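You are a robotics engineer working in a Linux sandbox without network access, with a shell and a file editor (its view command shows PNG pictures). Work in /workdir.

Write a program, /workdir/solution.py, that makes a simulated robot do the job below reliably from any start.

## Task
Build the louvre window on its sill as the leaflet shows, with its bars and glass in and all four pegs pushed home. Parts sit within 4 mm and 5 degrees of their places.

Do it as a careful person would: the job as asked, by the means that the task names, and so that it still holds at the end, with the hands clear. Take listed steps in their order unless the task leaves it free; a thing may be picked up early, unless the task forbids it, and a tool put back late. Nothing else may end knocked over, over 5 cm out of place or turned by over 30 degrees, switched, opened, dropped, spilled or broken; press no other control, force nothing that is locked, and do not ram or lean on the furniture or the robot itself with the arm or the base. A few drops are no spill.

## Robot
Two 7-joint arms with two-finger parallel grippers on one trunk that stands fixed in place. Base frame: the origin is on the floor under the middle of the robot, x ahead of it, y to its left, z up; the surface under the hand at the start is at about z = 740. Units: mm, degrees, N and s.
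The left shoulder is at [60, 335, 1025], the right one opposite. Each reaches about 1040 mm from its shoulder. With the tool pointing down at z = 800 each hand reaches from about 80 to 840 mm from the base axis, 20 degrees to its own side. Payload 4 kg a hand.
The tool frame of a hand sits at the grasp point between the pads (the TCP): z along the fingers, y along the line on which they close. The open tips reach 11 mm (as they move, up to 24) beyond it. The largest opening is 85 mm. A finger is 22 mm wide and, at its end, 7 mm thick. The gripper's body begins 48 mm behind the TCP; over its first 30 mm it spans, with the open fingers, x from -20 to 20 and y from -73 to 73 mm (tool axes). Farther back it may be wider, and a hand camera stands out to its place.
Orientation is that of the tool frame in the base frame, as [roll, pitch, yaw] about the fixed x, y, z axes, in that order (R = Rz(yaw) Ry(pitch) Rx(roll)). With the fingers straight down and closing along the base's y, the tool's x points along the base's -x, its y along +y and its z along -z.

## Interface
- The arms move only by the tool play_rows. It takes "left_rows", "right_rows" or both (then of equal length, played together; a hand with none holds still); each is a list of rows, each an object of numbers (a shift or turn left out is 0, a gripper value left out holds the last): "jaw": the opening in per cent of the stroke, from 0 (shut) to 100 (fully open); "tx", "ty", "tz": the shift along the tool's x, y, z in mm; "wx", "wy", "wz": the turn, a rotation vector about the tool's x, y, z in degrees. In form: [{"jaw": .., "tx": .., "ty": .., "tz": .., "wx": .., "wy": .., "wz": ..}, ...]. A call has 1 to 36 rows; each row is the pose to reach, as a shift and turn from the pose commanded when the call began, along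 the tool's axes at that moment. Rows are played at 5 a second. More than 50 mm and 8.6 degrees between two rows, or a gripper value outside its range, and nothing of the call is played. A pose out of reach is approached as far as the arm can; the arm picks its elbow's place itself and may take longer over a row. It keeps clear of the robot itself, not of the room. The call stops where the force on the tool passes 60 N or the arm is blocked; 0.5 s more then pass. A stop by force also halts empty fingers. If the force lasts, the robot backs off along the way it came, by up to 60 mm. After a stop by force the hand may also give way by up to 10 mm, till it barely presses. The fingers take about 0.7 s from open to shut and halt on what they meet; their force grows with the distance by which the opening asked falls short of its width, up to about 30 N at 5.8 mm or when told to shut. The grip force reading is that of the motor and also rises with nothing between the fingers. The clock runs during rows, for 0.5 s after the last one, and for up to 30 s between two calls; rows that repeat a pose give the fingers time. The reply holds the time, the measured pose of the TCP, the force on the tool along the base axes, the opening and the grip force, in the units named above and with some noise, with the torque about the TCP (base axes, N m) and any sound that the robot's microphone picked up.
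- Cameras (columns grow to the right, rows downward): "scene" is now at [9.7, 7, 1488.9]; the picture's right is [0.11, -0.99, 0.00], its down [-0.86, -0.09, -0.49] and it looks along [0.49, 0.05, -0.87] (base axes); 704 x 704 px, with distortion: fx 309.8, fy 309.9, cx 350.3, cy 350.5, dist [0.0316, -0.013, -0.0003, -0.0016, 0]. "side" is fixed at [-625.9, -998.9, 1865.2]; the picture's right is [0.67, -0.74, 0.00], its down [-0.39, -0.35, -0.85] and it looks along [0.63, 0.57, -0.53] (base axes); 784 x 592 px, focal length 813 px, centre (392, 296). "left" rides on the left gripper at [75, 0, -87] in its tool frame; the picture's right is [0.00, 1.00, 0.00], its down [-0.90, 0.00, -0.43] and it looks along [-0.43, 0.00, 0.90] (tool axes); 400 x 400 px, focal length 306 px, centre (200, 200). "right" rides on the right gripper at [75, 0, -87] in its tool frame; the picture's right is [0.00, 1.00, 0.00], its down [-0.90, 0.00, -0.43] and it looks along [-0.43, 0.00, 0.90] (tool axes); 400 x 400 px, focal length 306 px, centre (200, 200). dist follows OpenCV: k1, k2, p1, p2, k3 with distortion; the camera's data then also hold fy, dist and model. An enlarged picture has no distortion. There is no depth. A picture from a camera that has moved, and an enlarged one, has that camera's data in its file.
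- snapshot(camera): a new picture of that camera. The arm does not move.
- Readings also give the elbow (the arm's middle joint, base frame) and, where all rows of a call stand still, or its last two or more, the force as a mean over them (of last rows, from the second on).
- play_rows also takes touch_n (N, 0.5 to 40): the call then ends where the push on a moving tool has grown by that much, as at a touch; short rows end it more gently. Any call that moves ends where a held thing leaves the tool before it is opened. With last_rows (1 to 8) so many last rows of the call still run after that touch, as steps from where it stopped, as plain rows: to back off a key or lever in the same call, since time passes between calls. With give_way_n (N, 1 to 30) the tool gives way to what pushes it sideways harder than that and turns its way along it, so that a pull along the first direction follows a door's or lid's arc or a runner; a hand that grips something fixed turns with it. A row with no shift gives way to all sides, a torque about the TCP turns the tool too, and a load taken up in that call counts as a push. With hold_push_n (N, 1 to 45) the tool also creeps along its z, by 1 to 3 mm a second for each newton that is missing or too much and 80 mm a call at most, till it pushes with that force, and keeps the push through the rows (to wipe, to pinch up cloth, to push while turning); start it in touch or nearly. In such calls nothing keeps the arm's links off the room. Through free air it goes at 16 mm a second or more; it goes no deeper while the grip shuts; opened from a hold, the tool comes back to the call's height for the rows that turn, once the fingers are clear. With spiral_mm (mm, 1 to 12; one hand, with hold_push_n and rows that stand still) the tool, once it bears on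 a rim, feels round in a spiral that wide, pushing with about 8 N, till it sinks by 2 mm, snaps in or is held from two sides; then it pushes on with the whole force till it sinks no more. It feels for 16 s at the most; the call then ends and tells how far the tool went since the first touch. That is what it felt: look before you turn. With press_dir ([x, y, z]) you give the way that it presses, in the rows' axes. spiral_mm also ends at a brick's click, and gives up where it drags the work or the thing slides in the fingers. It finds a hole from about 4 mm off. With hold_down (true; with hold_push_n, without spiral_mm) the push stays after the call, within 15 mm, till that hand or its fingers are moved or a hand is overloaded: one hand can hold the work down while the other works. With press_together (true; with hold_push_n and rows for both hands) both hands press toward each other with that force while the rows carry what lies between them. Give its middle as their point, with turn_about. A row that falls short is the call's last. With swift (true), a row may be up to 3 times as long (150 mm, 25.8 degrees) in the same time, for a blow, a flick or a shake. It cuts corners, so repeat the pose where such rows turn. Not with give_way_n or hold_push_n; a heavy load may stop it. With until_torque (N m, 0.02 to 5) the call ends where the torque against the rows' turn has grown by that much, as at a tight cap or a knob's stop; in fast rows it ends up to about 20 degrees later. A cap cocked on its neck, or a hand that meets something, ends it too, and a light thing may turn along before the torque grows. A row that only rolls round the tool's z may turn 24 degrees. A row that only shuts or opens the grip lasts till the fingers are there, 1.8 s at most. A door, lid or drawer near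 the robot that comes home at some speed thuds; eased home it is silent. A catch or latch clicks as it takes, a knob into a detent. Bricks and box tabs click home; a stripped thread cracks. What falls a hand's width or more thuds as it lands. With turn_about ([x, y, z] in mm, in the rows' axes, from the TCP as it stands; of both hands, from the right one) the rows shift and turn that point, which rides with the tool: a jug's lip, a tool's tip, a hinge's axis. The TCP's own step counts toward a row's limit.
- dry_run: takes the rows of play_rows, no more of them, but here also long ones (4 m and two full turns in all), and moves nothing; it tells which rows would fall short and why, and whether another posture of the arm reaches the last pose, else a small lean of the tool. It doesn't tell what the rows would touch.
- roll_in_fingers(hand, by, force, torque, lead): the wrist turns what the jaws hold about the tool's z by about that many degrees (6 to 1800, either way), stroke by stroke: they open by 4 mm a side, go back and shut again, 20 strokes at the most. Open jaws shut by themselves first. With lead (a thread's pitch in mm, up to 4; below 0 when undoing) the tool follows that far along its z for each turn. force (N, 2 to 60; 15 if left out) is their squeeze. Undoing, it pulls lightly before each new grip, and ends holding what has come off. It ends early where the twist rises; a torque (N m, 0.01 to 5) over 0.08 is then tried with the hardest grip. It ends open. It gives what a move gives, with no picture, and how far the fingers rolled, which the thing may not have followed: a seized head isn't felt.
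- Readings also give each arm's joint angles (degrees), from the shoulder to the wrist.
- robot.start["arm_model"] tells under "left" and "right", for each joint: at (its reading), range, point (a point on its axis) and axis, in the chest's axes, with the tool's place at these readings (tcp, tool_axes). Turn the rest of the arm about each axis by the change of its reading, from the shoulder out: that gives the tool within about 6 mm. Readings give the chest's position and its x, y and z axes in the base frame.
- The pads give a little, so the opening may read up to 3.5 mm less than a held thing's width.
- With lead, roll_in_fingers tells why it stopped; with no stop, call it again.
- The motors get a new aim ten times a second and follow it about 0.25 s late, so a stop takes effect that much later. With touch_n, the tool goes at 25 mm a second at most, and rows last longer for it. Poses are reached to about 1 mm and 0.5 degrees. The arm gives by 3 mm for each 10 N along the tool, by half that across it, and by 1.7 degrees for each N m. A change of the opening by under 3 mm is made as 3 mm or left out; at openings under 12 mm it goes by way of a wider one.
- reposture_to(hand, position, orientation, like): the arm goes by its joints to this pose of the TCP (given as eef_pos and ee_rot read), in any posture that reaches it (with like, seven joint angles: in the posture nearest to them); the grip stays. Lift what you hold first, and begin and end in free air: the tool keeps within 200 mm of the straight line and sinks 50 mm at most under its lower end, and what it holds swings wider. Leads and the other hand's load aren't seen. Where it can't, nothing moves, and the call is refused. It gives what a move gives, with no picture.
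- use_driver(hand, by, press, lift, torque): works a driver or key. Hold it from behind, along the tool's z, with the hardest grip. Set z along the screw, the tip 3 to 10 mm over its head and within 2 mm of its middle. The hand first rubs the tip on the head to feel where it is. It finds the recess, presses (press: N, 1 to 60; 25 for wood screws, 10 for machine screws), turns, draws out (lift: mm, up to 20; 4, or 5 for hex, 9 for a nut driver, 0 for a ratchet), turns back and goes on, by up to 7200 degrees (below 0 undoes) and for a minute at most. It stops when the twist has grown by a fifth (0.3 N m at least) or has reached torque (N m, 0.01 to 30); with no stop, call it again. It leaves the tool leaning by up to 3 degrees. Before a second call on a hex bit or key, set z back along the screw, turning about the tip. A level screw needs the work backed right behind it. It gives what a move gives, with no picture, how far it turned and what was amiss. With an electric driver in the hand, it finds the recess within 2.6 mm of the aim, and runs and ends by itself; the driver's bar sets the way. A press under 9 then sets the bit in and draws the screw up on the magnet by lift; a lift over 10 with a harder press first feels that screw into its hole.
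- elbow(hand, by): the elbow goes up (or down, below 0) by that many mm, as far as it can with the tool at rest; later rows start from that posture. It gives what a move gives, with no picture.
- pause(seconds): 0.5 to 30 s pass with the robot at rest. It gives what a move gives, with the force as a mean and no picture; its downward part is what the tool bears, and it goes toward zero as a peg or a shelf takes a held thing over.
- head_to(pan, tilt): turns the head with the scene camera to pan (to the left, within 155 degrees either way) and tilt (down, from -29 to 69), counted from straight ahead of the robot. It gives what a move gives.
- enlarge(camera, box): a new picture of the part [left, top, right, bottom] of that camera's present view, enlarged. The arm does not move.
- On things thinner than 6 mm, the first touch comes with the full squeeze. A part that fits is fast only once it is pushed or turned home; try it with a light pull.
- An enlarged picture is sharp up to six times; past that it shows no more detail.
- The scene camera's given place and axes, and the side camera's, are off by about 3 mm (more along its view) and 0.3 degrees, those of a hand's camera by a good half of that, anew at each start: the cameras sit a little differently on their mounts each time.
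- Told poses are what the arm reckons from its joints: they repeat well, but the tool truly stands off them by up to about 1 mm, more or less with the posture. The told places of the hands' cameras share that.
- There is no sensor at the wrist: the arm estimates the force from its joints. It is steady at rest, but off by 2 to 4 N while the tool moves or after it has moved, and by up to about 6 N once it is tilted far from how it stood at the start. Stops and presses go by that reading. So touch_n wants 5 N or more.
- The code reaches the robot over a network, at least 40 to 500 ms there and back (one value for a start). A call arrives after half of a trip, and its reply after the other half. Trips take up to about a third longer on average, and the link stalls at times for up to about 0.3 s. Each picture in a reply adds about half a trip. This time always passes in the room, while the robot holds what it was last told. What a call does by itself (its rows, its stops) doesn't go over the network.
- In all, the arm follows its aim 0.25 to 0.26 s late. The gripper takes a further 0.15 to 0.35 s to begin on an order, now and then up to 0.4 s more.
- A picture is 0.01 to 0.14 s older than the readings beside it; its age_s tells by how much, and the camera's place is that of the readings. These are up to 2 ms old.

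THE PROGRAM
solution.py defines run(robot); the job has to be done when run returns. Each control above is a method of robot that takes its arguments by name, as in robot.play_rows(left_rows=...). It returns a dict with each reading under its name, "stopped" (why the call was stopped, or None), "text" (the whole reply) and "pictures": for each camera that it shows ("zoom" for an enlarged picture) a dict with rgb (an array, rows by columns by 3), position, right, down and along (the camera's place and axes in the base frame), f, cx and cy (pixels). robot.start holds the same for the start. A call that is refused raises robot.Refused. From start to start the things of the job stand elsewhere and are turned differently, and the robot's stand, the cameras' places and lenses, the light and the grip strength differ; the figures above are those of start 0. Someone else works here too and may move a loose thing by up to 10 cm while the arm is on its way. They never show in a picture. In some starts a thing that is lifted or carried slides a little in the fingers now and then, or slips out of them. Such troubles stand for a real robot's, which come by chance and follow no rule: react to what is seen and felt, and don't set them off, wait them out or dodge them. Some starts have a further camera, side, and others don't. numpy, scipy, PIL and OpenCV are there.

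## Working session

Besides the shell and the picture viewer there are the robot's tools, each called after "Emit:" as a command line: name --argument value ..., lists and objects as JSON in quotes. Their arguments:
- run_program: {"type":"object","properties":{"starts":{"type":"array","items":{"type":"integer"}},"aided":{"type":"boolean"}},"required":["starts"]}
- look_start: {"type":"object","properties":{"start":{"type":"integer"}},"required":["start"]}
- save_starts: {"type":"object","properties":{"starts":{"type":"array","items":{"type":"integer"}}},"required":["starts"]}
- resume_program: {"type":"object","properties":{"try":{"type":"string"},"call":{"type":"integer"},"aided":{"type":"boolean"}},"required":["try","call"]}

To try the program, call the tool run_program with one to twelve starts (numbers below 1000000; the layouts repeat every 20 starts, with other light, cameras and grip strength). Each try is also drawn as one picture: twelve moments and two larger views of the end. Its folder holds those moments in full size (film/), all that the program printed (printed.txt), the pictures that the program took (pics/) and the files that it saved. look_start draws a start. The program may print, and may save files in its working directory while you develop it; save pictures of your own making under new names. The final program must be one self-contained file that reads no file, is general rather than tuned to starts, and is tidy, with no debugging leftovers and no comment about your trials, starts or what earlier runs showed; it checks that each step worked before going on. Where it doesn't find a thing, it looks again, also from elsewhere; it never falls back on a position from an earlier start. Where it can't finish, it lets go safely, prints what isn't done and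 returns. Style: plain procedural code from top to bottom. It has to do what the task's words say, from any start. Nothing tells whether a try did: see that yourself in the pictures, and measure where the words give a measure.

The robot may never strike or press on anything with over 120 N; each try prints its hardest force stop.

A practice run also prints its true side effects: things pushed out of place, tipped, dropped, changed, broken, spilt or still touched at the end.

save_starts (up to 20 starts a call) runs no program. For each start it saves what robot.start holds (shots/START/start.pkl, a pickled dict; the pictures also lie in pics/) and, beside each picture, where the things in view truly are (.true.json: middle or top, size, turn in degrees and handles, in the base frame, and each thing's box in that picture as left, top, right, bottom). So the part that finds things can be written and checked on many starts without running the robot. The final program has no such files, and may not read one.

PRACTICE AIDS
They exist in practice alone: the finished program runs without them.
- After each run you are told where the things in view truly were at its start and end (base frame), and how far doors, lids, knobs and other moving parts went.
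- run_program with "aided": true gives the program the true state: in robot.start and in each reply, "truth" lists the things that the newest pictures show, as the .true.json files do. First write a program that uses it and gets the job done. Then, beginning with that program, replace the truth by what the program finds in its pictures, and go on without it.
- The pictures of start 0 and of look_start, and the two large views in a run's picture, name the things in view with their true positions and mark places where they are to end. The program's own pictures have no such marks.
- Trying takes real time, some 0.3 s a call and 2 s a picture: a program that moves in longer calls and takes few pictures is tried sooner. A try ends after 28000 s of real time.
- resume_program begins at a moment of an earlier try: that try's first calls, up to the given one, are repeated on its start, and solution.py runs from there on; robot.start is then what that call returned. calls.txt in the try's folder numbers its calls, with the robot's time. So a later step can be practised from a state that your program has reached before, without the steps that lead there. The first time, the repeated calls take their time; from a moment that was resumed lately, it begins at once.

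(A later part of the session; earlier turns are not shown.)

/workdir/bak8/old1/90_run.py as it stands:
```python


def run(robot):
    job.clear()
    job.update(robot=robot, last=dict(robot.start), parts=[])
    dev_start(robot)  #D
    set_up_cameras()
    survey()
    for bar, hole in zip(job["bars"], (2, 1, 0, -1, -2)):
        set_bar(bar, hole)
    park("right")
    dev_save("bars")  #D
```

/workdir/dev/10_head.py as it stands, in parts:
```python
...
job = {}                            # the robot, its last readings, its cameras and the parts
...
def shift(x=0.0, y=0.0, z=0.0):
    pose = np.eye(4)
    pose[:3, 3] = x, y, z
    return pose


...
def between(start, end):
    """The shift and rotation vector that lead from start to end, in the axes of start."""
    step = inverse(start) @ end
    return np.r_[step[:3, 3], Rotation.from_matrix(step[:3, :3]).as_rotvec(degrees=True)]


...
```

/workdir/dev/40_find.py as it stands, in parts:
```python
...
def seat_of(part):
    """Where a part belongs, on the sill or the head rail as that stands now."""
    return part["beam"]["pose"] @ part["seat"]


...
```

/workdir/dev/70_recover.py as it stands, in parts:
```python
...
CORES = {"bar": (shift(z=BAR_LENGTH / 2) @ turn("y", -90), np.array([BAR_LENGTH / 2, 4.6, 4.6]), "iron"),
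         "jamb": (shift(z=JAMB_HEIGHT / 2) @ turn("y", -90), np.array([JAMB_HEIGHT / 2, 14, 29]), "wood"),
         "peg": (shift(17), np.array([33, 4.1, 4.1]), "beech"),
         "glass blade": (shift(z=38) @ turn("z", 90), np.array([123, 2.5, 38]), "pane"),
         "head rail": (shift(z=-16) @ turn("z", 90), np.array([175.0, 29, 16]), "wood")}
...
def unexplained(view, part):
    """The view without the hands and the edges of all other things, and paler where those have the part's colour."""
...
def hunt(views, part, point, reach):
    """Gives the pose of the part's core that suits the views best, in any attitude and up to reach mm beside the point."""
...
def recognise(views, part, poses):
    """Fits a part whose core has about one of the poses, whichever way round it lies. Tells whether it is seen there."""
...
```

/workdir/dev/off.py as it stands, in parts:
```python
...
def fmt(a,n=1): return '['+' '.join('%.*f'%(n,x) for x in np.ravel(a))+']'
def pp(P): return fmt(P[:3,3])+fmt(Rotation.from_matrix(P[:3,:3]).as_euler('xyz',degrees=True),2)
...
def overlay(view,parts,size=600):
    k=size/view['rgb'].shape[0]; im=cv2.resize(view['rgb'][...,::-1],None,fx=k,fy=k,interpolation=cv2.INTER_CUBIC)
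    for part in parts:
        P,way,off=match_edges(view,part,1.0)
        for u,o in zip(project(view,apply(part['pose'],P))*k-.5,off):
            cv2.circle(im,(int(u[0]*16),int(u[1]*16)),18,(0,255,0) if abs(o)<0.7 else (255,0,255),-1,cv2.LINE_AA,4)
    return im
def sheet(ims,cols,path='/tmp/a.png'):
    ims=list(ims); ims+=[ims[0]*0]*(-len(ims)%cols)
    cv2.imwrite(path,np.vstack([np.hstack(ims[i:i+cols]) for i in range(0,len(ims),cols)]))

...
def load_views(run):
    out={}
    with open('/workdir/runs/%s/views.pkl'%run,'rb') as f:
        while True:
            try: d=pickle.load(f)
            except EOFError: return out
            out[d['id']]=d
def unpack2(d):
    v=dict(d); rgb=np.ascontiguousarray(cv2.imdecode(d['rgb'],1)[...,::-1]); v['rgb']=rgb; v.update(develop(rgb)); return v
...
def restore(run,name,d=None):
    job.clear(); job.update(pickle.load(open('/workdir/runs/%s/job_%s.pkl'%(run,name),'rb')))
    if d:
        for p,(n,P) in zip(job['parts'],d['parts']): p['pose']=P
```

```bash
cd /workdir; cat dev/70_recover.py dev/80_job.py dev/90_run.py
```

```text
# ---------------------------------------------------------------- parts that went astray

# The core of each kind of part: a box, as its pose (x along its length) and half its size, and its colour.
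CORES = {"bar": (shift(z=BAR_LENGTH / 2) @ turn("y", -90), np.array([BAR_LENGTH / 2, 4.6, 4.6]), "iron"),
         "jamb": (shift(z=JAMB_HEIGHT / 2) @ turn("y", -90), np.array([JAMB_HEIGHT / 2, 14, 29]), "wood"),
         "peg": (shift(17), np.array([33, 4.1, 4.1]), "beech"),
         "glass blade": (shift(z=38) @ turn("z", 90), np.array([123, 2.5, 38]), "pane"),
         "head rail": (shift(z=-16) @ turn("z", 90), np.array([175.0, 29, 16]), "wood")}
HALF_TURNS = [np.eye(4), turn("y", 180), turn("x", 180), turn("z", 180)]
CUBE = box_edges(box((-1, -1, -1), (1, 1, 1)), 0.08)[:, :3]
MEETING = np.array([370.0, 0.0, 1150.0])    # where a part goes from hand to hand
HOVER = 60.0


def furniture():
    """The table, and the leaflet that stands behind the sill."""
    return [box((0, -900, 0), (1200, 900, TABLE)), box((150, -230, -40), (300, 230, 260), job["sill"]["pose"])]


def solids_but(part):
    return furniture() + [solid for other in job["parts"] if other is not part for solid in solids_of(other)]


def inside(points, solids, margin=0.0):
    return np.any([(np.abs(apply(inverse(pose), points)) < half + margin).all(-1) for pose, half in solids], axis=0)


def unexplained(view, part):
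    """The view without the hands and the edges of all other things, and paler where those have the part's colour."""
    def hull(points):
        return cv2.convexHull(project(view, points).astype(np.int32))

    tint = CORES[part["name"]][2]
    edges, colours = np.ones((2, view["size"], view["size"]), np.float32)
    for other in job["parts"]:
        if other is not part and other["model"]["solids"]:
            points, along = np.split(outline(view, other), 2, axis=1)
            strokes = project(view, apply(other["pose"], np.stack([points - 2.5 * along, points + 2.5 * along], 1)))
            cv2.polylines(edges, list(strokes.astype(np.int32)), False, 0, int(2 + 2 * view["f"] / norm(between(view["pose"], other["pose"])[:3])))
            if other["model"]["tint"] == part["model"]["tint"]:
                cv2.fillConvexPoly(colours, hull(corners(other)), 0.6)
    for points in map(box_corners, view["arms"]):
        if apply(inverse(view["pose"]), points)[:, 2].min() > 0:
            cv2.fillConvexPoly(colours, hull(points), 0)
    return {**view, "slopes": [slope * edges[..., None] for slope in view["slopes"]], tint: likeness(view, tint) * colours}


def rate_cores(views, part, twists, grain):
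    """How well the views show the part's core at each pose, which has to rest on something and be clear of the other things."""
    _, half, tint = CORES[part["name"]]
    edges = box_edges(box(-half, half), half[0] / 8)
    spots = np.outer(np.linspace(-0.9, 0.9, 9), half) * (1, 0.5, 0.5)
    turns = Rotation.from_rotvec(twists[:, 3:], degrees=True)
    rating = 0
    for view in views:
        eyes = turns.inv().apply(view["pose"][:3, 3] - twists[:, :3])
        rim = (np.trunc(1.001 * edges[:, :3] / half) * eyes[:, None] > half).sum(2) == 1
        rating += rate_poses(view, np.eye(4), edges, {tint: spots}, twists, grain, rim + 1e-6)
    foot = twists[:, 2] - np.abs(turns.as_matrix()[:, 2]) @ half - TABLE
    return rating * (foot > -4) * np.where(foot < 50, 1, 0.85) * ~inside(twists[:, :3], solids_but(part), 1)


def hunt(views, part, point, reach):
    """Gives the pose of the part's core that suits the views best, in any attitude and up to reach mm beside the point."""
    _, half, tint = CORES[part["name"]]
    random = job["random"]
    points = np.c_[point[:2] + random.uniform(-reach, reach, (400000, 2)), TABLE + 290 * random.random(400000) ** 2]
    points = points[~inside(points, solids_but(part), 1)]
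    merit = sum(sample(likeness(view, tint), np.resize(project(view, points), (400, 1000, 2))).ravel()[:len(points)] for view in views)
    points = points[np.argsort(random.random(len(points)) * len(views) / 2 - merit)[:6000]]
    angles = random.uniform(-180, 180, (180000, 3))
    angles[::2, :2] = np.round(angles[::2, :2] / 90) * 90
    twists = np.c_[np.repeat(points, 30, axis=0), Rotation.from_euler("xyz", angles, degrees=True).as_rotvec(degrees=True)]
    for grain, kept in ((12, 2000), (9, 1000), (6, 500), (4, 300), (3, 200), (2, 100), (1.5, 100), (1.5, 1)):
        grain = min(grain, half[0] / 7)
        rating = np.concatenate([rate_cores(views, part, twists[i:i + 4000], grain) for i in range(0, len(twists), 4000)])
        best = np.repeat(twists[np.argsort(-rating)[:kept]], 25, axis=0)
        jitter = random.normal(0, grain / 2, best.shape) * random.exponential(1, (len(best), 1)) * (np.arange(len(best)) % 25 > 0)[:, None]
        turns = Rotation.from_rotvec(best[:, 3:], degrees=True)
        twists = np.c_[best[:, :3] + turns.apply(jitter[:, :3] * (2, 1, 1)),
                       (turns * Rotation.from_rotvec(jitter[:, 3:] / (half[1:].max(), half[0], half[0]))).as_rotvec(degrees=True)]
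    note("hunt", [v["id"] for v in views], pp(from_twist(best[0])), "%.2f" % (rating.max() / len(views)))  #D
    return from_twist(best[0])


def recognise(views, part, poses):
    """Fits a part whose core has about one of the poses, whichever way round it lies. Tells whether it is seen there."""
    core, half, _ = CORES[part["name"]]
    found = []
    for pose in poses:
        for flip in HALF_TURNS[:2 if half[1] == half[2] else 4]:
            part["pose"] = pose @ flip @ inverse(core)
            measure_about(views, part, pose, (16, 3, 3, 6, 2, 2), (8, 4, 4, 8, 4, 4))
            free = ~inside(apply(part["pose"] @ core, 0.7 * half * CUBE), solids_but(part))
            found.append((free.mean() * np.mean(sorted(support([view], part) for view in views)[1:]), part["pose"]))
    seen, part["pose"] = max(found, key=lambda result: result[0])
    note("recognise", pp(part["pose"] @ core), fmt([f[0] for f in found], 2), fmt([support([v], part) for v in views], 2)); draw(views, [part])  #D
    return seen > 0.78


def look_round(point, radius):
    """Views of a place on the table, from the head and from three sides with the nearer hand."""
    park()
    views = [look("scene", point, radius)]
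    hand = free_hands(point[1])[0]
    for ahead, aside, spin in ((0, 110, 0), (110, 0, 90), (-100, 0, 90)):
        x, y = np.clip(point[:2] + (ahead, aside * SIDE[hand]), (300, -600), (680, 600))
        spin += max(np.degrees(np.arctan2(abs(y) - SHOULDER["left"][1], x)), 0) * 1.3
        travel(hand, aloft(hand, shift(x, y) @ pointing(0, spin * SIDE[hand]), CLEAR + 20), opening=85)
        views.append(look(hand, point, radius))
    return views


def locate(part):
    """Finds a part that lies about, searching ever farther from where it was lost. Gives the views that show it."""
    core, half, _ = CORES[part["name"]]
    last = part["pose"]
    for aside, reach in ((0, 220), (0, 400), (250, 300), (-250, 300)):
        point = np.r_[(last @ core)[:2, 3] + (0, aside), TABLE + 40]
        views = [unexplained(view, part) for view in look_round(point, reach)]
        point = hunt(views, part, point, reach)[:3, 3]
        for _ in range(2):
            views = look_round(point, half[0] + 40)
            poses = [hunt(shown, part, point, half[0] / 2 + 10) for shown in ([unexplained(view, part) for view in views], views)]
            if recognise(views, part, poses):
                return views
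            point = (part["pose"] @ core)[:3, 3]
    part["pose"] = last
    raise Lost("cannot find the " + part["name"])


def usual_grips(part):
    """The grips by which a part can be fitted. Each comes with the turn of the part into itself that makes it the usual one."""
    core, (_, usual, width) = CORES[part["name"]][0], GRIPS[part["name"]]
    rolls = range(0, 360, 15) if part["model"]["rounds"] else [0]
    flips = HALF_TURNS[:{"bar": 2, "head rail": 2, "glass blade": 4}.get(part["name"], 1)]
    turns = [core @ turn("x", roll) @ flip @ inverse(core) for roll in rolls for flip in flips]
    return [{"tool": same @ raised(usual, higher), "width": width, "cost": higher, "turn": same} for same in turns for higher in (0, 6)]


def grips_on(part, hand):
    """The ways in which a hand may take a part, with their costs: as it is held for fitting, or anywhere round its core."""
    core, half, _ = CORES[part["name"]]
    fitter = hand == GRIPS[part["name"]][0]
    grips = usual_grips(part) if fitter else []
    rolls = range(0, 360, 12 if part["model"]["rounds"] else 90)
    places = np.linspace(-1, 1, 15) * (112 if part["name"] == "bar" else min(63, 0.7 * half[0]))
    for roll, along, depth, lean, spin in itertools.product(rolls, places, (28, 20, 14, 9, 7.5, 4), (0, -20, 20), (0, 180)):
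        across, deep = half[1:] if roll % 180 == 0 else half[:0:-1]
        if min(1.4 * deep, 12) < depth < 2 * deep + 10:
            tool = core @ turn("x", roll) @ shift(along, 0, deep - depth) @ pointing(lean, spin) @ shift(z=-finger_reach(2 * across))
            grips.append({"tool": tool, "width": 2 * across, "cost": 90 + 60 * fitter + abs(lean) / 2 + 200 / depth, "turn": None})
    return grips


def awkwardness(hand, tools, liked):
    """How hard each pose of the tool is for the arm: its reach, the bend and turn of its wrist, the way that it points."""
    way = tools[:, :3, 2]
    arm = tools[:, :3, 3] - WRIST * way - SHOULDER[hand]
    reach = norm(arm)
    bend = np.degrees(np.arccos((arm * way).sum(1) / reach)) - np.interp(reach, (250, 500, 660, 730), (96, 57, 30, 8))
    slant = np.degrees(np.arccos(np.clip(way @ liked / norm(liked), -1, 1)))
    excess = [reach - 680, 280 - reach, 3 * (bend - 105), np.abs(wrist_turn(hand, tools)[0] - 20) - 155, 3 * (slant - 50)]
    return slant / 2 + 4 * np.maximum(excess, 0).sum(0)


def clash(solids, way, others):
    """Whether boxes that arrive along the way meet the other boxes: so they do if no plane parts some pair."""
    mine, theirs = (np.array([pose[:3].T * np.r_[half - 0.7, 1][:, None] for pose, half in boxes]) for boxes in (solids, others))
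    mine, theirs = np.repeat(mine, len(others), axis=0), np.tile(theirs, (len(solids), 1, 1))
    spans = np.concatenate([mine[:, :3], theirs[:, :3], np.tile(200 * way, (len(mine), 1, 1))], axis=1)
    first, second = np.triu_indices(7, 1)
    planes = np.cross(spans[:, first], spans[:, second])
    apart = np.abs(planes @ (mine[:, 3] - 200 * way - theirs[:, 3])[..., None])[..., 0]
    return not (apart > np.abs(planes @ spans.swapaxes(1, 2)).sum(2) + 1e-6).any(1).all()


def rank_grips(part, hand, poses, cost_of):
    """The hand's grips on the part, each with the one of the part's poses that suits it best, as (cost, hand, grip, pose)."""
    middles = (poses @ CORES[part["name"]][0])[:, :2, 3]
    ranked = []
    for grip in grips_on(part, hand):
        tools = poses @ grip["tool"]
        lever = norm(tools[:, :2, 3] - middles)
        costs = grip["cost"] + cost_of(tools @ shift(z=-HOVER)) + lever / 4 + np.maximum(lever - 60, 0)
        ranked.append((costs.min(), hand, grip, poses[costs.argmin()]))
    return [choice for choice in ranked if choice[0] < 350]


def open_hand(part, grip, aside=0.0, back=0.0):
    """The boxes round the open hand at a grip, its finger tips as far ahead as when it has shut."""
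    opening = min(grip["width"] + 14, 85)
    ahead = finger_reach(grip["width"]) - finger_reach(opening)
    return hand_solids(part["pose"] @ grip["tool"] @ shift(0, aside, ahead - back), opening)


def leaves_room(part, hand, grip):
    """Whether the hand that fits the part, if it is not this one, can take it over from this grip."""
    fitter, giver = GRIPS[part["name"]][0], [(pose, half + 5) for pose, half in open_hand(part, grip)]
    return hand == fitter or any(not clash(open_hand(part, usual), (part["pose"] @ usual["tool"])[:3, 2], giver)
                                 for usual in usual_grips(part))


def first_workable(part, choices, is_clear, moves):
    """The cheapest choice that is clear of other things and that the arms can follow, of those unlike any tried before."""
    tried = part.setdefault("tried", [])
    for cost, hand, grip, pose in sorted(choices, key=lambda choice: choice[0])[:12000]:
        tool = pose @ grip["tool"]
        if any(norm(tool[:3, 3] - old[:3, 3]) < 20 and np.trace(tool[:3, :3].T @ old[:3, :3]) > 2.8 for old in tried):
            continue
        if is_clear(grip, pose) and leaves_room(part, hand, grip):
            tried.append(tool)
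            note("plan", hand, "%.0f" % cost, grip["turn"] is not None, grip.get("aside", ""), grip["width"], pp(tool), len(tried))  #D
            if all(can_follow(*move) for move in moves(hand, grip, pose)):
                return hand, grip, pose
    tried.clear()
    raise Trouble("no hand can get at the " + part["name"])


def plan_fetch(part, former):
    """The hand and grip for a part that lies about, rather one like the tool's former pose.

    For a low part, a finger may first shove a neighbour aside.
    """
    others = solids_but(part)
    firm = furniture() + [solid for other in job["parts"] if other["holder"] or other is part for solid in solids_of(other)]

    def is_clear(grip, pose):
        way, aside = (pose @ grip["tool"])[:3, 2], grip["aside"]
        return not (clash(open_hand(part, grip), way, firm) or clash(open_hand(part, grip, aside), way, others)
                    or clash(open_hand(part, grip, aside, HOVER), -UP, others + solids_of(part)))

    def moves(hand, grip, pose):
        tool = pose @ grip["tool"]
        return [(hand, [*route(hand, tool @ shift(z=-HOVER)), tool @ shift(z=-HOVER), tool, backed(tool, 85)])]

    choices = []
    for hand in free_hands(0):
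        for cost, _, grip, pose in rank_grips(part, hand, part["pose"][None], lambda tools: awkwardness(hand, tools, -UP)):
            cost += 15 - 5 * np.sum((former * (pose @ grip["tool"]))[:3, :3])
            low = np.ptp(corners(part)[:, 2]) < 22 and abs((pose @ grip["tool"])[2, 1]) < 0.15
            choices += [(cost + 60 * bool(aside) + abs(aside), hand, {**grip, "aside": aside}, pose)
                        for aside in ((0, -8, 8, -16, 16, -24, 24) if low else (0,))]
    return first_workable(part, choices, is_clear, moves)[:2]


def from_meeting(hand, tool):
    """The poses that lead an empty hand from a part in the other one to where it parks."""
    hover = tool @ shift(z=-HOVER)
    return [hover, *turning(hand, shift(y=180 * SIDE[hand]) @ hover, parking(hand))]


def uprighting(hand, part, tool):
    """The poses that turn a part in its usual grip upright."""
    usual = GRIPS[part["name"]][1]
    return turning(hand, tool, shift(*tool[:3, 3] - usual[:3, 3]) @ usual)


def plan_passing(giver, taker):
    """The taker's grip on the part that the giver holds, and the part's pose for that."""
    part = held(giver)
    others = [(pose, half + 4) for pose, half in hand_solids(tool_pose(giver), job[giver]["width"] + 14)] + solids_of(part)

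    def is_clear(grip, pose):
        inward = (part["pose"] @ inverse(pose))[:3, 1] * SIDE[giver]
        return not (clash(open_hand(part, grip), (part["pose"] @ grip["tool"])[:3, 2], others)
                    or clash(open_hand(part, grip, 0, HOVER), inward, others))

    def moves(_, grip, pose):
        giving, taking = tool_for(giver, pose), pose @ grip["tool"]
        after = [] if grip["turn"] is None else uprighting(taker, part, taking)
        return [(giver, turning(giver, tool_pose(giver), giving) + from_meeting(giver, giving)),
                (taker, [*from_meeting(taker, taking)[::-1], taking, *after])]

    poses = np.tile(shift(*MEETING), (6000, 1, 1))
    poses[:, :3, :3] = Rotation.random(len(poses), job["random"]).as_matrix()
    poses = poses @ inverse(CORES[part["name"]][0])
    costs = awkwardness(giver, tool_for(giver, poses), np.array([0.3, -0.8 * SIDE[giver], -0.5]))
    poses, costs = poses[costs < 30], costs[costs < 30]
    choices = rank_grips(part, taker, poses, lambda tools: costs + awkwardness(taker, tools, np.array([0.3, -0.7 * SIDE[taker], -0.7])))
    return first_workable(part, choices, is_clear, moves)[1:]


def seize(hand, part, grip):
    """Goes in along the fingers and takes the part."""
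    start, goal, aside = tool_pose(hand), part["pose"] @ grip["tool"], grip.get("aside", 0)
    settle(hand, goal @ shift(0, aside, 10 - HOVER))
    if aside and feel(hand, goal @ shift(0, aside, -16), 8, stride=4.0):
        move(hand, goal @ shift(0, -3 * np.sign(aside), -16), goal @ shift(z=-16), stride=3.0)
    feel(hand, goal, 8, stride=4.0)
    note("seize", fmt(between(goal, tool_pose(hand))))  #D
    if not (norm(between(goal, tool_pose(hand))) < 4 and close_on(hand, part, grip["width"])):
        set_jaws(hand, grip["width"] + 14)
        move(hand, start, stride=15.0)
        raise Trouble("cannot get hold of the " + part["name"])
    part["tried"].clear()
    if grip["turn"] is not None:
        part.update(pose=part["pose"] @ grip["turn"], astray=False)


def fetch_stray(part):
    """Takes up a part that lies about, with whichever hand and grip can get at it."""
    for holder in (job["rack"], job["block"], job["stand"]):
        attempt(find, holder)
    former = part["pose"] @ GRIPS[part["name"]][1]
    views = locate(part)
    park()
    hand, grip = plan_fetch(part, former)
    travel(hand, part["pose"] @ grip["tool"] @ shift(0, grip["aside"], -HOVER), grip["width"] + 14)
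    views.append(look(hand))
    fit(views, [(part, (2, 2, 2, 2, 2, 2))])
    note("near", fmt([support([v], part) for v in views], 2)); draw(views[-1:], [part])  #D
    seize(hand, part, grip)
    if part["name"] == "peg":
        sunk = inside(apply(part["pose"], np.outer(np.arange(PEG_SHAFT), (1, 0, 0))), solids_but(part)).sum()
        move(hand, tool_for(hand, part["pose"] @ shift(-sunk - 4 if sunk else 0)), stride=6.0)
    move(hand, backed(tool_pose(hand), 85), stride=10.0)
    job[hand]["trail"] = [tool_pose(hand)]


def pass_over(part):
    """Passes the held part to the other hand, unless it turns out to have swung in the fingers."""
    giver, taker = HANDS if part["holder"] is job["left"] else HANDS[::-1]
    if contents(job[taker]):
        retrace(taker)
        put_down(taker)
        park()
    aside = shift(*MEETING + (50, 250 * SIDE[giver], 0) - (part["pose"] @ CORES[part["name"]][0])[:3, 3])
    move(giver, raised(tool_pose(giver), max(CLEAR - 50 - corners(part)[:, 2].min(), 0)), aside @ tool_pose(giver), stride=25.0)
    grip, pose = plan_passing(giver, taker)
    move(giver, *turning(giver, tool_pose(giver), tool_for(giver, pose)), stride=25.0)
    way = from_meeting(taker, part["pose"] @ grip["tool"])
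    move(taker, *way[::-1], stride=25.0, opening=grip["width"] + 14)
    views, before = [look(taker), look("scene", corners(part), 60)], part["pose"]
    for span in ((10, 4, 10, 6, 10, 4), (25, 4, 20, 6, 90, 4)):
        part["pose"] = before
        seen = measure_about(views, part, tool_pose(giver), span, np.array(span) / 2)
        note("offered", fmt(between(before, part["pose"])), fmt([support([v], part) for v in views], 2), job["last"][giver + "_joint angles"]); draw(views, [part])  #D
        if seen > 0.7:
            break
    else:
        part["pose"] = before
    if seen > 0.7 and norm(between(before @ grip["tool"], part["pose"] @ grip["tool"])) < 20:
        seize(taker, part, grip)
        set_jaws(giver, job[giver]["width"] + 14)
        move(giver, *from_meeting(giver, tool_pose(giver)), stride=25.0)
    else:
        move(taker, *way, stride=25.0)
    park()


def recover(part):
    """Brings a part that is astray into the usual grip of its hand, and holds it upright."""
    if part["holder"] is None:
        fetch_stray(part)
    for _ in range(3):
        if part["astray"]:
            pass_over(part)
    hand = GRIPS[part["name"]][0]
    if not part["astray"] and (part["name"] in ("bar", "jamb") or tool_pose(hand)[2, 3] > CLEAR):
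        move(hand, *uprighting(hand, part, tool_pose(hand)))
        job[hand]["trail"] = [tool_pose(hand)]


# ---------------------------------------------------------------- the job

def attempt(step, *arguments):
    """Does a step. Tells whether it went without trouble."""
    try:
        step(*arguments)
    except (Trouble, job["robot"].Refused) as trouble:
        note("TROUBLE", trouble); dev_trouble()  #D
        print("Trouble: %s." % trouble)
        return False
    return True


def withdraw():
    """Takes the hands away from the window after a trouble."""
    park()
    for hand in filter(laden, HANDS):
        retrace(hand)


def review(part):
    """Looks at the window, and for the part in its seat if it has been let go. One that does not seem home gets a second look."""
    views = view_window()
    if (part["holder"] is job["sill"] or (part["astray"] and not part["holder"])) and not inspect(views, part):
        missed = part["astray"] and part["name"] == "peg"
        inspect(look_round(seat_of(part)[:3, 3], 70) if missed else view_window(), part)


def install(part, beam, seat, put):
    """Works at a part until a picture shows it home in its seat on the beam."""
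    if any(p["home"] and p["name"] == part["name"] and p["beam"] is beam and norm(p["seat"][:3, 3] - seat[:3, 3]) < 1 for p in job["parts"]): return  #D
    part.update(beam=beam, seat=seat)
    for _ in range(14):
        dev_save("%s%d_%d" % (part["name"], sum(p["home"] and p["name"] == part["name"] for p in job["parts"]) + 1, _))  #D
        stray = next((other for other in (job["rail"], part) if other["astray"]), None)
        if not (attempt(recover, stray) if stray else attempt(put, part)):
            attempt(withdraw)
        if not attempt(review, part):
            review(part)
        if part["home"]:
            return
    raise Trouble("the %s does not go home" % part["name"])


def build():
    """The leaflet's steps, in their order."""
    sill, rail = job["sill"], job["rail"]
    for bar, hole in zip(job["bars"], (2, 1, 0, -1, -2)):
        install(bar, sill, bar_seat(hole), put_bar)
    for jamb, y in zip(job["jambs"], (JAMB_Y, -JAMB_Y)):
        install(jamb, sill, shift(FRAME_X, y), put_jamb)
    for y in (JAMB_Y, -JAMB_Y):
        install(next_peg(y), sill, shift(-62, y, -15), put_peg)
    for index, blade in enumerate(job["blades"]):
        install(blade, sill, shift(FRAME_X) @ clip_frame(index), put_blade)
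    install(rail, sill, shift(FRAME_X, 0, JAMB_HEIGHT + 32), put_rail)
    for y in (JAMB_Y, -JAMB_Y):
        install(next_peg(y), rail, shift(-29, y, -16), put_peg)
    for peg in job["pegs"]:
        review(peg)
        if not peg["home"]:
            install(peg, peg["beam"], peg["seat"], put_peg)


def stand_down():
    """Puts down what the hands hold, where it came from if the way there is free, and parks them."""
    for hand, step in itertools.product(HANDS, (retrace, put_down)):
        if contents(job[hand]):
            attempt(step, hand)
    attempt(park)


def run(robot):
    job.clear()
    job.update(robot=robot, last=dict(robot.start), parts=[], random=np.random.default_rng(0))
    dev_start(robot)  #D
    try:
        if not dev_resume():  #D
            set_up_cameras(); survey()  #D
        #F set_up_cameras()
        #F survey()
        build()
    except (Trouble, Lost, robot.Refused) as trouble:
        note("GAVE UP", trouble); dev_trouble()  #D
        print("Stopping, as %s." % trouble)
        stand_down()
    missing = [part["name"] for part in job["parts"] if part["name"] in IN_SEAT and not part["home"]]
    print("Not in place: %s." % ", ".join(missing) if missing else "The window is built.")
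```

```bash
cd /workdir; cat sub.py; cat dev/dbg.py dev/off.py dev/fuse.py; cat sm.sh ff.sh; ls dev
```

```text
def sub(path, old, new, count=1):
    path='/workdir/dev/'+path; s=open(path).read(); assert old in s, (path, old); open(path,'w').write(s.replace(old,new,count))
def between(path, a, b, new):
    path='/workdir/dev/'+path; s=open(path).read(); i=s.index(a); j=s.index(b,i) if b else len(s); open(path,'w').write(s[:i]+new+s[j:])


# ================================================================ development only
import pickle, time
DBG={'n':0,'calls':0,'views':[]}
def fmt(a,n=1): return '['+' '.join('%.*f'%(n,x) for x in np.ravel(a))+']'
def pp(P): return fmt(P[:3,3])+fmt(Rotation.from_matrix(P[:3,:3]).as_euler('xyz',degrees=True),2)
def note(*a):
    with open('log.txt','a') as f: print('%d'%DBG['calls'],*a,file=f)
def dev_start(robot):
    DBG.update(n=0,calls=0,views=[])
    class R:
        Refused=robot.Refused; start=robot.start
        def __getattr__(s,k):
            def f(**kw):
                r=getattr(robot,k)(**kw); DBG['calls']+=1
                if k not in('enlarge','dry_run') and not(k=='pause' and DBG.get('reply',{}).get('stopped')): DBG['reply']=r
                if k=='enlarge': DBG['rgb']=r['pictures']['zoom']['rgb']
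                if r.get('truth'): DBG['truth']=r['truth']
                if k in('play_rows','reposture_to'):
                    hs=[h for h in HANDS if h+'_rows' in kw] or HANDS
                    snd=[l for l in r['text'].splitlines() if 'sound' in l.lower() or 'heard' in l.lower()]
                    if r['stopped'] or snd or max(norm(np.array(r[h+'_force'])) for h in hs)>7 or DBG.get('loud'):
                        note('   >',k,*[(h[0],fmt(r[h+'_eef_pos']),fmt(r[h+'_force']),r[h+'_width']) for h in hs],(r['stopped'] or '').replace('the force on the tool changed by as much as was asked','TOUCH').split('; the commanded pose')[0][:250],*snd)
                return r
            return f
    job['robot']=R()
_look=look
def look(camera, points=None, margin=15.0):
    v=_look(camera,points,margin); v['id']=DBG['calls']; v['rgb']=DBG['rgb']
    d={k:v[k] for k in('camera','told','f','centre','arms','pose','id')}; d['rgb']=cv2.imencode('.jpg',v['rgb'][...,::-1],[1,97])[1]
    d['parts']=[(p['name'],p['pose']) for p in job['parts']]; d['tool']={h:tool_pose(h) for h in HANDS}
    with open('views.pkl','ab') as f: pickle.dump(d,f)
    return v
def overlay(view,parts,size=600):
    k=size/view['rgb'].shape[0]; im=cv2.resize(np.ascontiguousarray(view['rgb'][...,::-1]),None,fx=k,fy=k,interpolation=cv2.INTER_CUBIC)
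    for part in parts:
        P,way,off=match_edges(view,part,1.0)
        for u,o in zip(project(view,apply(part['pose'],P))*k-.5,off):
            cv2.circle(im,(int(u[0]*16),int(u[1]*16)),16,(0,255,0) if abs(o)<0.8 else (255,0,255),-1,cv2.LINE_AA,4)
    cv2.putText(im,str(view['id']),(5,20),0,.7,(0,255,255),2)
    return im
def draw(views,parts):
    for v in views: cv2.imwrite('ov%04d.jpg'%v['id'],overlay(v,parts))
def dev_save(name):
    name=name.replace(' ','_'); note('==== SAVE',name,'call',DBG['calls'])
    pickle.dump({k:v for k,v in job.items() if k not in('robot','last')},open('job_%s.pkl'%name,'wb'))
def dev_load(path):
    job.update(pickle.load(open(path,'rb')))
    for h in HANDS: relocate(job[h],tool_pose(h))
def dev_resume():
    if RESUME: dev_load(RESUME)
    if 'dev_hook' in globals(): dev_hook()
    return bool(RESUME)
def dev_trouble():
    note(DBG['reply']['text'])
    dev_save('trouble%d'%DBG['calls'])
    for c,p in(('scene',[(300,-550,740),(800,600,1000)]),('left',None),('right',None)): draw([look(c,p)],[])
_next_peg=next_peg
def next_peg(y):
    for p in job['pegs']:
        if 'seat' in p and not p['home']: return p
    return _next_peg(y)
# fault injection: part['fuse'] = number of moving rows after which the fingers open
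_call=call
def call(control, **kw):
    if control=='play_rows':
        for hand in HANDS:
            rows=kw.get(hand+'_rows')
            for part in contents(job[hand]):
                if rows and part.get('fuse') is not None and len([k for k in kw if k.endswith('_rows')])==1:
                    k=part['fuse']
                    if k>=len(rows): part['fuse']-=len(rows); continue
                    part['fuse']=None; jaw=float(min(100,(job[hand]['width']+14)/.85))
                    note('DROP',part['name'],'from',pp(part['pose']),'row',k,'of',len(rows))
                    rows=rows[:k]+[{**r,'jaw':jaw} for r in (rows+rows[-1:]*3)[k:k+3]]
                    job['robot'].play_rows(**{hand+'_rows':rows})
                    job['robot'].pause(seconds=1.5)
                    return _call('play_rows',**{hand+'_rows':[{'jaw':0.0}]*2})
    return _call(control, **kw)
import sys; sys.path.insert(0,"/workdir/dev")
import glob, time, pickle, sys
src=''.join(open(f).read() for f in sorted(glob.glob('/workdir/dev/[1-8]0_*.py')))
exec(compile(src,'lib','exec'))
np.set_printoptions(precision=2,suppress=True,linewidth=170)
def fmt(a,n=1): return '['+' '.join('%.*f'%(n,x) for x in np.ravel(a))+']'
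def pp(P): return fmt(P[:3,3])+fmt(Rotation.from_matrix(P[:3,:3]).as_euler('xyz',degrees=True),2)
def unpack(d):
    v=dict(d); rgb=cv2.imdecode(d['rgb'],1); v['rgb']=rgb; v.update(develop(rgb)); return v
def survey(path):
    rec=pickle.load(open(path,'rb')); job.clear(); job.update(rec['job'],parts=[]); V={}
    for d in rec['views']: V.setdefault(d['tag'],[]).append(unpack(d))
    T={}
    for t in rec['truth']: T.setdefault(t['name'],[]).append(t)
    return V,T
def overlay(view,parts,size=600):
    k=size/view['rgb'].shape[0]; im=cv2.resize(view['rgb'][...,::-1],None,fx=k,fy=k,interpolation=cv2.INTER_CUBIC)
    for part in parts:
        P,way,off=match_edges(view,part,1.0)
        for u,o in zip(project(view,apply(part['pose'],P))*k-.5,off):
            cv2.circle(im,(int(u[0]*16),int(u[1]*16)),18,(0,255,0) if abs(o)<0.7 else (255,0,255),-1,cv2.LINE_AA,4)
    return im
def sheet(ims,cols,path='/tmp/a.png'):
    ims=list(ims); ims+=[ims[0]*0]*(-len(ims)%cols)
    cv2.imwrite(path,np.vstack([np.hstack(ims[i:i+cols]) for i in range(0,len(ims),cols)]))

SILL=beam_model(124,370,40,-33,(18.8,28.8),5.25,-15); RAIL=beam_model(58,350,32,0,(19.6,29.6),6.4,-16)
def calib(V,T):
    s=T['window sill'][0]; r=T['head rail'][0]
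    sill=new_part('sill',SILL,shift(*s['centre'][:2],780)@turn('z',s['yaw']+90)); rail=new_part('rail',RAIL,shift(*r['centre'][:2],772)@turn('z',r['yaw']+90))
    vs=V['sill']+V['rail']+V['cal']; fl=(10,10,0,0,0,5)
    for reach in(6,2):
        m=fit(vs,[(sill,fl),(rail,fl)],reach,{'scene':(4,4,6,.4,.4,.4),'left':(2,2,2,.25,.25,.25),'right':(2,2,2,.25,.25,.25)})
        for c in m: job[c]['mount']=m[c]
    for l in V.values():
        for v in l: v['pose']=v['told']@job[v['camera']]['mount']
    return sill,rail
def onplane(view,px,z):
    d=view['pose'][:3,:3]@np.r_[(np.array(px)-view['centre'])/view['f'],1]; e=view['pose'][:3,3]; return e+d*(z-e[2])/d[2]
def fit_params(views,part,make,p0,slack,pslack,reach=3):
    """joint fit of pose and model params (numeric derivative of the matched points by nearest counterpart)"""
    from scipy.spatial import cKDTree
    p=np.array(p0,float); prior=part['pose']
    for reach in np.geomspace(reach,1,7):
        part['model']=make(p); rows=[];offs=[]
        for v in views:
            P,way,off=match_edges(v,part,reach); ok=np.isfinite(off); P,way,off=P[ok],way[ok],off[ok]
            if not len(P): continue
            loc=way@part['pose'][:3,:3]; row=[np.c_[loc,np.radians(np.cross(P,loc))]]
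            for i in range(len(p)):
                q=p.copy(); q[i]+=0.02; e=outline(v,{**part,'model':make(q)},True)[:,:3]
                d=e[cKDTree(e).query(P)[1]]-P; d[norm(d)>0.2]=0; row.append(((d*loc).sum(1)/0.02)[:,None])
            rows.append(np.hstack(row)); offs.append(off)
        A=np.vstack(rows); b=np.concatenate(offs); sl=np.r_[slack,pslack]+1e-4; drift=np.r_[between(prior,part['pose']),p-p0]; st=np.zeros(len(sl))
        for sp in reach*np.array([1,.5,.3,.25]):
            W=A.T/(1+((b-A@st)/sp)**2)**2; st=np.linalg.solve(W@A+np.diag(sl**-2.),W@b-drift/sl**2)
        part['pose']=part['pose']@from_twist(st[:6]); p+=st[6:]
    part['model']=make(p); return p

def load_views(run):
    out={}
    with open('/workdir/runs/%s/views.pkl'%run,'rb') as f:
        while True:
            try: d=pickle.load(f)
            except EOFError: return out
            out[d['id']]=d
def unpack2(d):
    v=dict(d); rgb=np.ascontiguousarray(cv2.imdecode(d['rgb'],1)[...,::-1]); v['rgb']=rgb; v.update(develop(rgb)); return v
def note(*a): print(*a)
def draw(*a): pass
def restore(run,name,d=None):
    job.clear(); job.update(pickle.load(open('/workdir/runs/%s/job_%s.pkl'%(run,name),'rb')))
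    if d:
        for p,(n,P) in zip(job['parts'],d['parts']): p['pose']=P
FUSES={'bars':1,'jambs':0,'pegs':0,'blades':2,'rail':1}
_build=build
def build():
    r=np.random.default_rng(int(abs(job['sill']['pose'][0,3])*1000))
    if not job.get('fused'):
        for k,n in FUSES.items():
            ps=job[k] if k!='rail' else [job[k]]
            for i in r.permutation(len(ps))[:n]:
                if not ps[i]['home']: ps[i]['fuse']=int(r.integers(14,28) if k=='pegs' else r.integers(5,17))
    job['fused']=True
    _build()
#!/bin/bash
# sm.sh run: short summary of each start of a run
for d in /workdir/runs/$1*; do echo "== $(basename $d)"; grep -E "^[0-9]+ +(LEANS|DROP|TROUBLE|GAVE|WIDTH|SHORT|STRAIN|DRY|> .*(limit|blocked|heard))|inspect (peg|glass|head|jamb)" $d/log.txt | cut -c1-${2:-130} | grep -v "${3:-@@@}"; done
#!/bin/bash
# ff.sh run from to [width]
awk -v a=$2 -v b=$3 '$1+0>=a && $1+0<=b' /workdir/runs/$1/log.txt | grep -v '^left\|^right\|^chest\|^head' | grep -v "> play_rows ('l'.*('r'.*) $" | cut -c1-${4:-150}
10_head.py
20_vision.py
30_motion.py
40_find.py
50_handle.py
60_steps.py
70_recover.py
80_job.py
90_run.py
base0.py
cases.py
dbg.py
fuse.py
hook1.py
hook2.py
ik.py
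lay.py
off.py
old1
t1.py
t10.py
t11.py
t12.py
t13.py
t14.py
t15.py
t16.py
t2.py
t20.py
t21.py
t22.py
t23.py
t24.py
t25.py
t26.py
t27.py
t28.py
t3.py
t30.py
t31.py
t32.py
t33.py
t34.py
t35.py
t36.py
t37.py
t4.py
t5.py
t6.py
t7.py
t8.py
t9.py
tools.py
up.py
v.py
```

```bash
cd /workdir; grep -n "hunt\|recognise\|SAVE\|inspect peg" runs/078_start121/log.txt | tail -40 | cut -c1-220; cat dev/t35.py; cat dev/t21.py
```

```text
264:391 inspect peg 391 [-19.2 -1.3 0.1 0.0 0.0 2.8] [0.55 0.53 0.59 0.53 0.64 0.63 0.52] 1.00
265:398 inspect peg 392 [-30.7 -3.7 -0.1 -0.0 -0.0 9.1] [0.58 0.61 0.59 0.66 0.53 0.47 0.58] 1.00
266:398 ==== SAVE peg1_3 call 398
273:412 hunt [406, 408, 410, 412] [753.9 -204.7 870.7][71.06 69.52 -31.52] 0.49
274:420 hunt [414, 416, 418, 420] [779.6 -204.2 819.1][-100.27 65.86 -40.37] 0.52
275:420 hunt [414, 416, 418, 420] [780.2 -197.2 821.2][-57.45 -65.84 135.82] 0.52
276:420 recognise [776.3 -203.8 832.2][-103.19 67.80 -43.82] [0.91 0.73 0.24 0.42] [0.78 0.86 0.96 0.89]
307:432 ==== SAVE trouble432 call 432
309:437 inspect peg 437 [-1.3 0.2 -0.1 0.0 -0.0 -0.0] [0.64 0.61 0.59 0.48 0.45 0.59 0.36] 1.00
310:444 inspect peg 438 [-30.8 -3.5 -0.2 -0.0 -0.0 8.5] [0.52 0.60 0.61 0.65 0.51 0.45 0.64] 1.00
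311:444 ==== SAVE peg1_4 call 444
318:458 hunt [452, 454, 456, 458] [813.4 -199.3 851.5][160.22 60.63 -20.15] 0.52
319:466 hunt [460, 462, 464, 466] [815.1 -199.9 848.5][-25.63 61.44 -26.41] 0.53
320:466 hunt [460, 462, 464, 466] [811.4 -198.5 853.7][107.78 -58.17 158.26] 0.53
321:466 recognise [815.0 -197.6 852.7][108.23 -60.05 158.81] [0.24 0.32 0.38 0.25] [0.77 0.74 0.83 0.83]
322:474 hunt [468, 470, 472, 474] [808.5 -200.5 858.6][140.95 61.26 -23.35] 0.53
323:474 hunt [468, 470, 472, 474] [813.7 -199.1 851.8][21.36 -61.36 152.17] 0.55
324:474 recognise [813.5 -197.6 853.3][18.35 -63.45 155.58] [0.30 0.21 0.41 0.29] [0.69 0.78 0.81 0.83]
325:482 hunt [476, 478, 480, 482] [808.6 -199.1 858.7][-30.94 61.30 -26.59] 0.46
326:490 hunt [484, 486, 488, 490] [815.0 -199.9 849.1][-22.12 61.27 -27.83] 0.55
327:490 hunt [484, 486, 488, 490] [813.6 -199.2 852.1][19.32 -61.11 152.22] 0.55
328:490 recognise [814.0 -197.8 856.2][18.02 -63.06 154.01] [0.34 0.28 0.42 0.29] [0.79 0.75 0.87 0.84]
329:498 hunt [492, 494, 496, 498] [812.6 -198.8 853.3][-113.73 61.21 -27.54] 0.55
330:498 hunt [492, 494, 496, 498] [812.9 -198.9 855.5][-154.97 -64.94 155.08] 0.54
331:498 recognise [813.6 -197.6 852.8][-69.42 -63.36 155.55] [0.25 0.42 0.38 0.28] [0.75 0.75 0.82 0.91]
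332:506 hunt [500, 502, 504, 506] [856.2 -76.9 788.2][117.64 -39.22 171.31] 0.54
333:514 hunt [508, 510, 512, 514] [855.7 -82.6 792.4][-133.23 34.48 -12.65] 0.46
334:514 hunt [508, 510, 512, 514] [858.4 -83.5 789.0][34.74 -37.31 166.40] 0.46
335:514 recognise [845.8 -82.8 797.0][-131.92 34.43 -11.05] [0.34 0.25 0.27 0.31] [0.73 0.09 0.83 0.83]
336:522 hunt [516, 518, 520, 522] [855.9 -81.7 789.6][33.34 -37.80 167.30] 0.48
337:522 hunt [516, 518, 520, 522] [857.4 -81.9 787.7][-129.44 38.43 -12.18] 0.47
338:522 recognise [846.7 -81.5 793.8][-129.52 35.57 -12.37] [0.27 0.26 0.30 0.29] [0.60 0.08 0.74 0.74]
339:530 hunt [524, 526, 528, 530] [806.3 -691.7 773.5][120.16 -62.37 137.35] 0.19
340:538 hunt [532, 534, 536, 538] [794.7 -672.0 818.1][57.28 62.24 -46.24] 0.21
341:538 hunt [532, 534, 536, 538] [809.1 -687.9 770.9][-113.55 -64.51 130.76] 0.22
342:538 recognise [790.2 -672.8 820.0][56.73 60.58 -46.68] [0.74 0.69 0.67 0.74] [0.52 0.05 0.85 0.85]
343:546 hunt [540, 542, 544, 546] [793.9 -668.8 816.8][49.76 65.85 -43.84] 0.24
344:546 hunt [540, 542, 544, 546] [792.6 -667.1 822.0][-130.69 -66.84 137.98] 0.22
345:546 recognise [794.0 -670.6 817.0][50.03 62.50 -43.67] [0.72 0.63 0.71 0.72] [0.47 0.00 0.81 0.88]
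369:546 ==== SAVE trouble546 call 546
exec(open('/workdir/dev/off.py').read())
run=sys.argv[1]; V=load_views(run); ids=[int(x) for x in sys.argv[3].split(',')]; restore(run,sys.argv[2],V[ids[0]])
part=[p for p in job['parts'] if p['astray']][0]; core,half,tint=CORES[part['name']]
views=[unexplained(unpack2(V[i]),part) for i in ids]; point=np.r_[(part['pose']@core)[:2,3],780]
for k in range(3):
    t=time.time(); hunt(views,part,point,float(sys.argv[4])); print(time.time()-t)
sheet([im for v in views for im in (cv2.resize(v['rgb'][...,::-1],(400,400)), cv2.resize(np.dstack([likeness(v,tint)*255]*3).astype(np.uint8),(400,400)))],4)
exec(open('/workdir/dev/off.py').read()); exec(open('/workdir/dev/cases.py').read())
import ik,os
LOG=[]
def note(*a): LOG.append(' '.join(map(str,a)))
TP={}
def tool_pose(h): return TP[h]
def can_follow(h,p): return True
def chain(part):
    for h in HANDS: TP[h]=parking(h)
    job['last']={h+'_joint angles':PARKED for h in HANDS}
    t0=time.time(); part['holder']=None; part['tried']=[]; job['random']=np.random.default_rng(0)
    try:
        hand,grip=plan_fetch(part,GRIPS[part['name']][1]); print(LOG[-1],'along %.0f'%(inverse(CORES[part['name']][0])@grip['tool'])[0,3],'%.0fs'%(time.time()-t0))
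        for _ in range(3):
            if grip['turn'] is not None: break
            part['holder']=job[hand]; TP[hand]=part['pose']@grip['tool']; job[hand]['width']=grip['width']; giver=hand; part['tried']=[]
            hand=HANDS[hand=='left']; t0=time.time(); grip,part['pose']=plan_passing(giver,hand); print('     ',LOG[-1],'%.0fs'%(time.time()-t0))
    except (Lost,Trouble) as e: print(e,'%.0fs'%(time.time()-t0))
    sys.stdout.flush()
if 'start' in sys.argv[1]:
    for a in sys.argv[1:]:   # run:save:call
        run,name,i=a.split(':'); restore(run,name,load_views(run)[int(i)]); print(a,end=': '); chain([p for p in job['parts'] if p['astray']][0])
    sys.exit()
for r in map(int,sys.argv[1].split(',')):
    for c in cases('039_start%d'%r):
        t=c['truth']
        if t['centre'][2]<700 or (len(sys.argv)>2 and c['name'] not in sys.argv[2]) or (r,c['n']) in((42,2),(42,4),(42,10),(44,1),(44,2),(44,4),(42,8),(44,8),(54,8)): continue
        restore(c['run'],'drop%d'%c['n']); job["rail"]["model"]=RAIL; part=job['parts'][c['part']]; part['holder']=None; job['random']=np.random.default_rng(0)
        f='/tmp/pose_%d_%d.npy'%(r,c['n'])
        if os.path.exists(f): part['pose']=np.load(f)
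        else:
            views=[unpack2(c['V'][i]) for i in c['views']]; half=CORES[part['name']][1]
            recognise(views,part,[hunt(s,part,np.array(t['centre']),half[0]/2+10) for s in([unexplained(v,part) for v in views],views)]); np.save(f,part['pose'])
        print(r,c['n'],c['name'],t['centre'],t['tilt'],end=': '); chain(part)
```

```bash
cd /workdir; cat > /tmp/t.py <<'E'
exec(open('/workdir/dev/off.py').read())
run='078_start121'; V=load_views(run); restore(run,'peg1_3',V[392])
part=[p for p in job['parts'] if p['astray']][0]; core,half,tint=CORES[part['name']]
views=[unpack2(V[i]) for i in (392,394,396,398)]
print(pp(part['pose']), pp(seat_of(part)))
point=np.r_[(part['pose']@core)[:2,3],780]
last=part['pose']
poses=[hunt([unexplained(v,part) for v in views],part,point,66)]
print(recognise(views,part,poses), fmt(between(seat_of(part),part['pose'])))
sheet([overlay(v,[part],500) for v in views],2)
E
python /tmp/t.py
```

```text
[755.0 -202.4 880.0][68.41 69.25 -28.91] [522.4 206.4 765.0][-0.00 0.00 -6.40]
hunt [392, 394, 396, 398] [733.5 -241.4 742.1][180.00 0.00 90.07] 0.00
recognise [733.5 -241.4 742.1][180.00 0.00 90.07] [0.00 0.00] [0.00 0.00 0.00 0.00]
False [261.7 -438.3 -22.9 119.9 134.3 0.0]
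```

```bash
cd /workdir; grep -n "hunt\|recognise\|SAVE peg\|inspect peg" runs/078_start121/log.txt | head -16 | cut -c1-200; cat > /tmp/t.py <<'E'
exec(open('/workdir/dev/off.py').read())
run='078_start121'; V=load_views(run); restore(run,'peg1_3',V[392])
part=[p for p in job['parts'] if p['astray']][0]; core,half,tint=CORES[part['name']]
views=[unpack2(V[i]) for i in (392,394,396,398)]
part['pose']=seat_of(part)@shift(-10)
point=np.r_[(part['pose']@core)[:2,3],780]
for reach in (66,100):
  poses=[hunt([unexplained(v,part) for v in views],part,point,reach)]
  print(recognise(views,part,poses), fmt(between(seat_of(part),part['pose'])))
sheet([overlay(v,[part],500) for v in views],2)
E
python /tmp/t.py
```

```text
98:176 ==== SAVE peg1_0 call 176
158:239 inspect peg 239 [-28.9 -2.7 -0.1 -0.0 -0.0 4.8] [0.48 0.58 0.56 0.60 0.46 0.48 0.52] 1.00
159:246 inspect peg 240 [-30.7 -3.7 -0.1 -0.0 -0.0 9.1] [0.52 0.59 0.60 0.65 0.56 0.59 0.60] 1.00
160:246 ==== SAVE peg1_1 call 246
167:260 hunt [254, 256, 258, 260] [510.9 406.1 752.2][-118.36 1.91 -13.01] 0.78
168:268 hunt [262, 264, 266, 268] [516.6 406.7 748.9][118.17 2.72 164.19] 0.53
169:268 hunt [262, 264, 266, 268] [518.0 406.9 748.2][-59.37 -1.29 166.98] 0.58
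170:268 recognise [531.0 400.4 751.2][118.14 2.39 166.04] [0.59 0.58 0.57 0.55] [0.60 0.57 0.60 0.57]
171:276 hunt [270, 272, 274, 276] [517.9 405.6 750.3][-59.89 0.40 165.71] 0.53
172:276 hunt [270, 272, 274, 276] [517.3 407.2 748.4][-33.57 -0.11 -13.97] 0.56
173:276 recognise [531.5 400.1 750.8][-59.39 0.11 166.02] [0.57 0.52 0.53 0.53] [0.63 0.53 0.47 0.54]
174:284 hunt [278, 280, 282, 284] [478.5 415.3 750.5][-67.36 -3.98 168.05] 0.78
175:292 hunt [286, 288, 290, 292] [480.3 415.0 750.1][121.40 -0.14 165.84] 0.50
176:292 hunt [286, 288, 290, 292] [491.5 413.8 748.0][150.24 -0.23 -14.14] 0.54
177:292 recognise [506.2 406.7 749.9][29.95 -1.26 166.19] [0.43 0.43 0.53 0.55] [0.62 0.44 0.54 0.48]
178:300 hunt [294, 296, 298, 300] [519.5 407.8 745.9][-119.45 -1.97 -15.04] 0.50
hunt [392, 394, 396, 398] [493.1 208.4 751.6][100.10 -2.04 4.00] 0.45
recognise [493.6 208.6 751.1][100.21 -3.41 3.29] [0.82 0.45] [0.96 0.63 0.00 0.86]
True [-45.6 -3.9 -14.9 100.2 6.0 10.1]
hunt [392, 394, 396, 398] [493.8 207.5 756.3][75.41 5.58 -176.79] 0.47
recognise [493.5 208.4 752.2][104.82 -5.60 2.86] [0.51 0.82] [0.96 0.61 0.00 0.88]
True [-45.6 -3.9 -14.4 104.9 4.5 11.6]
```

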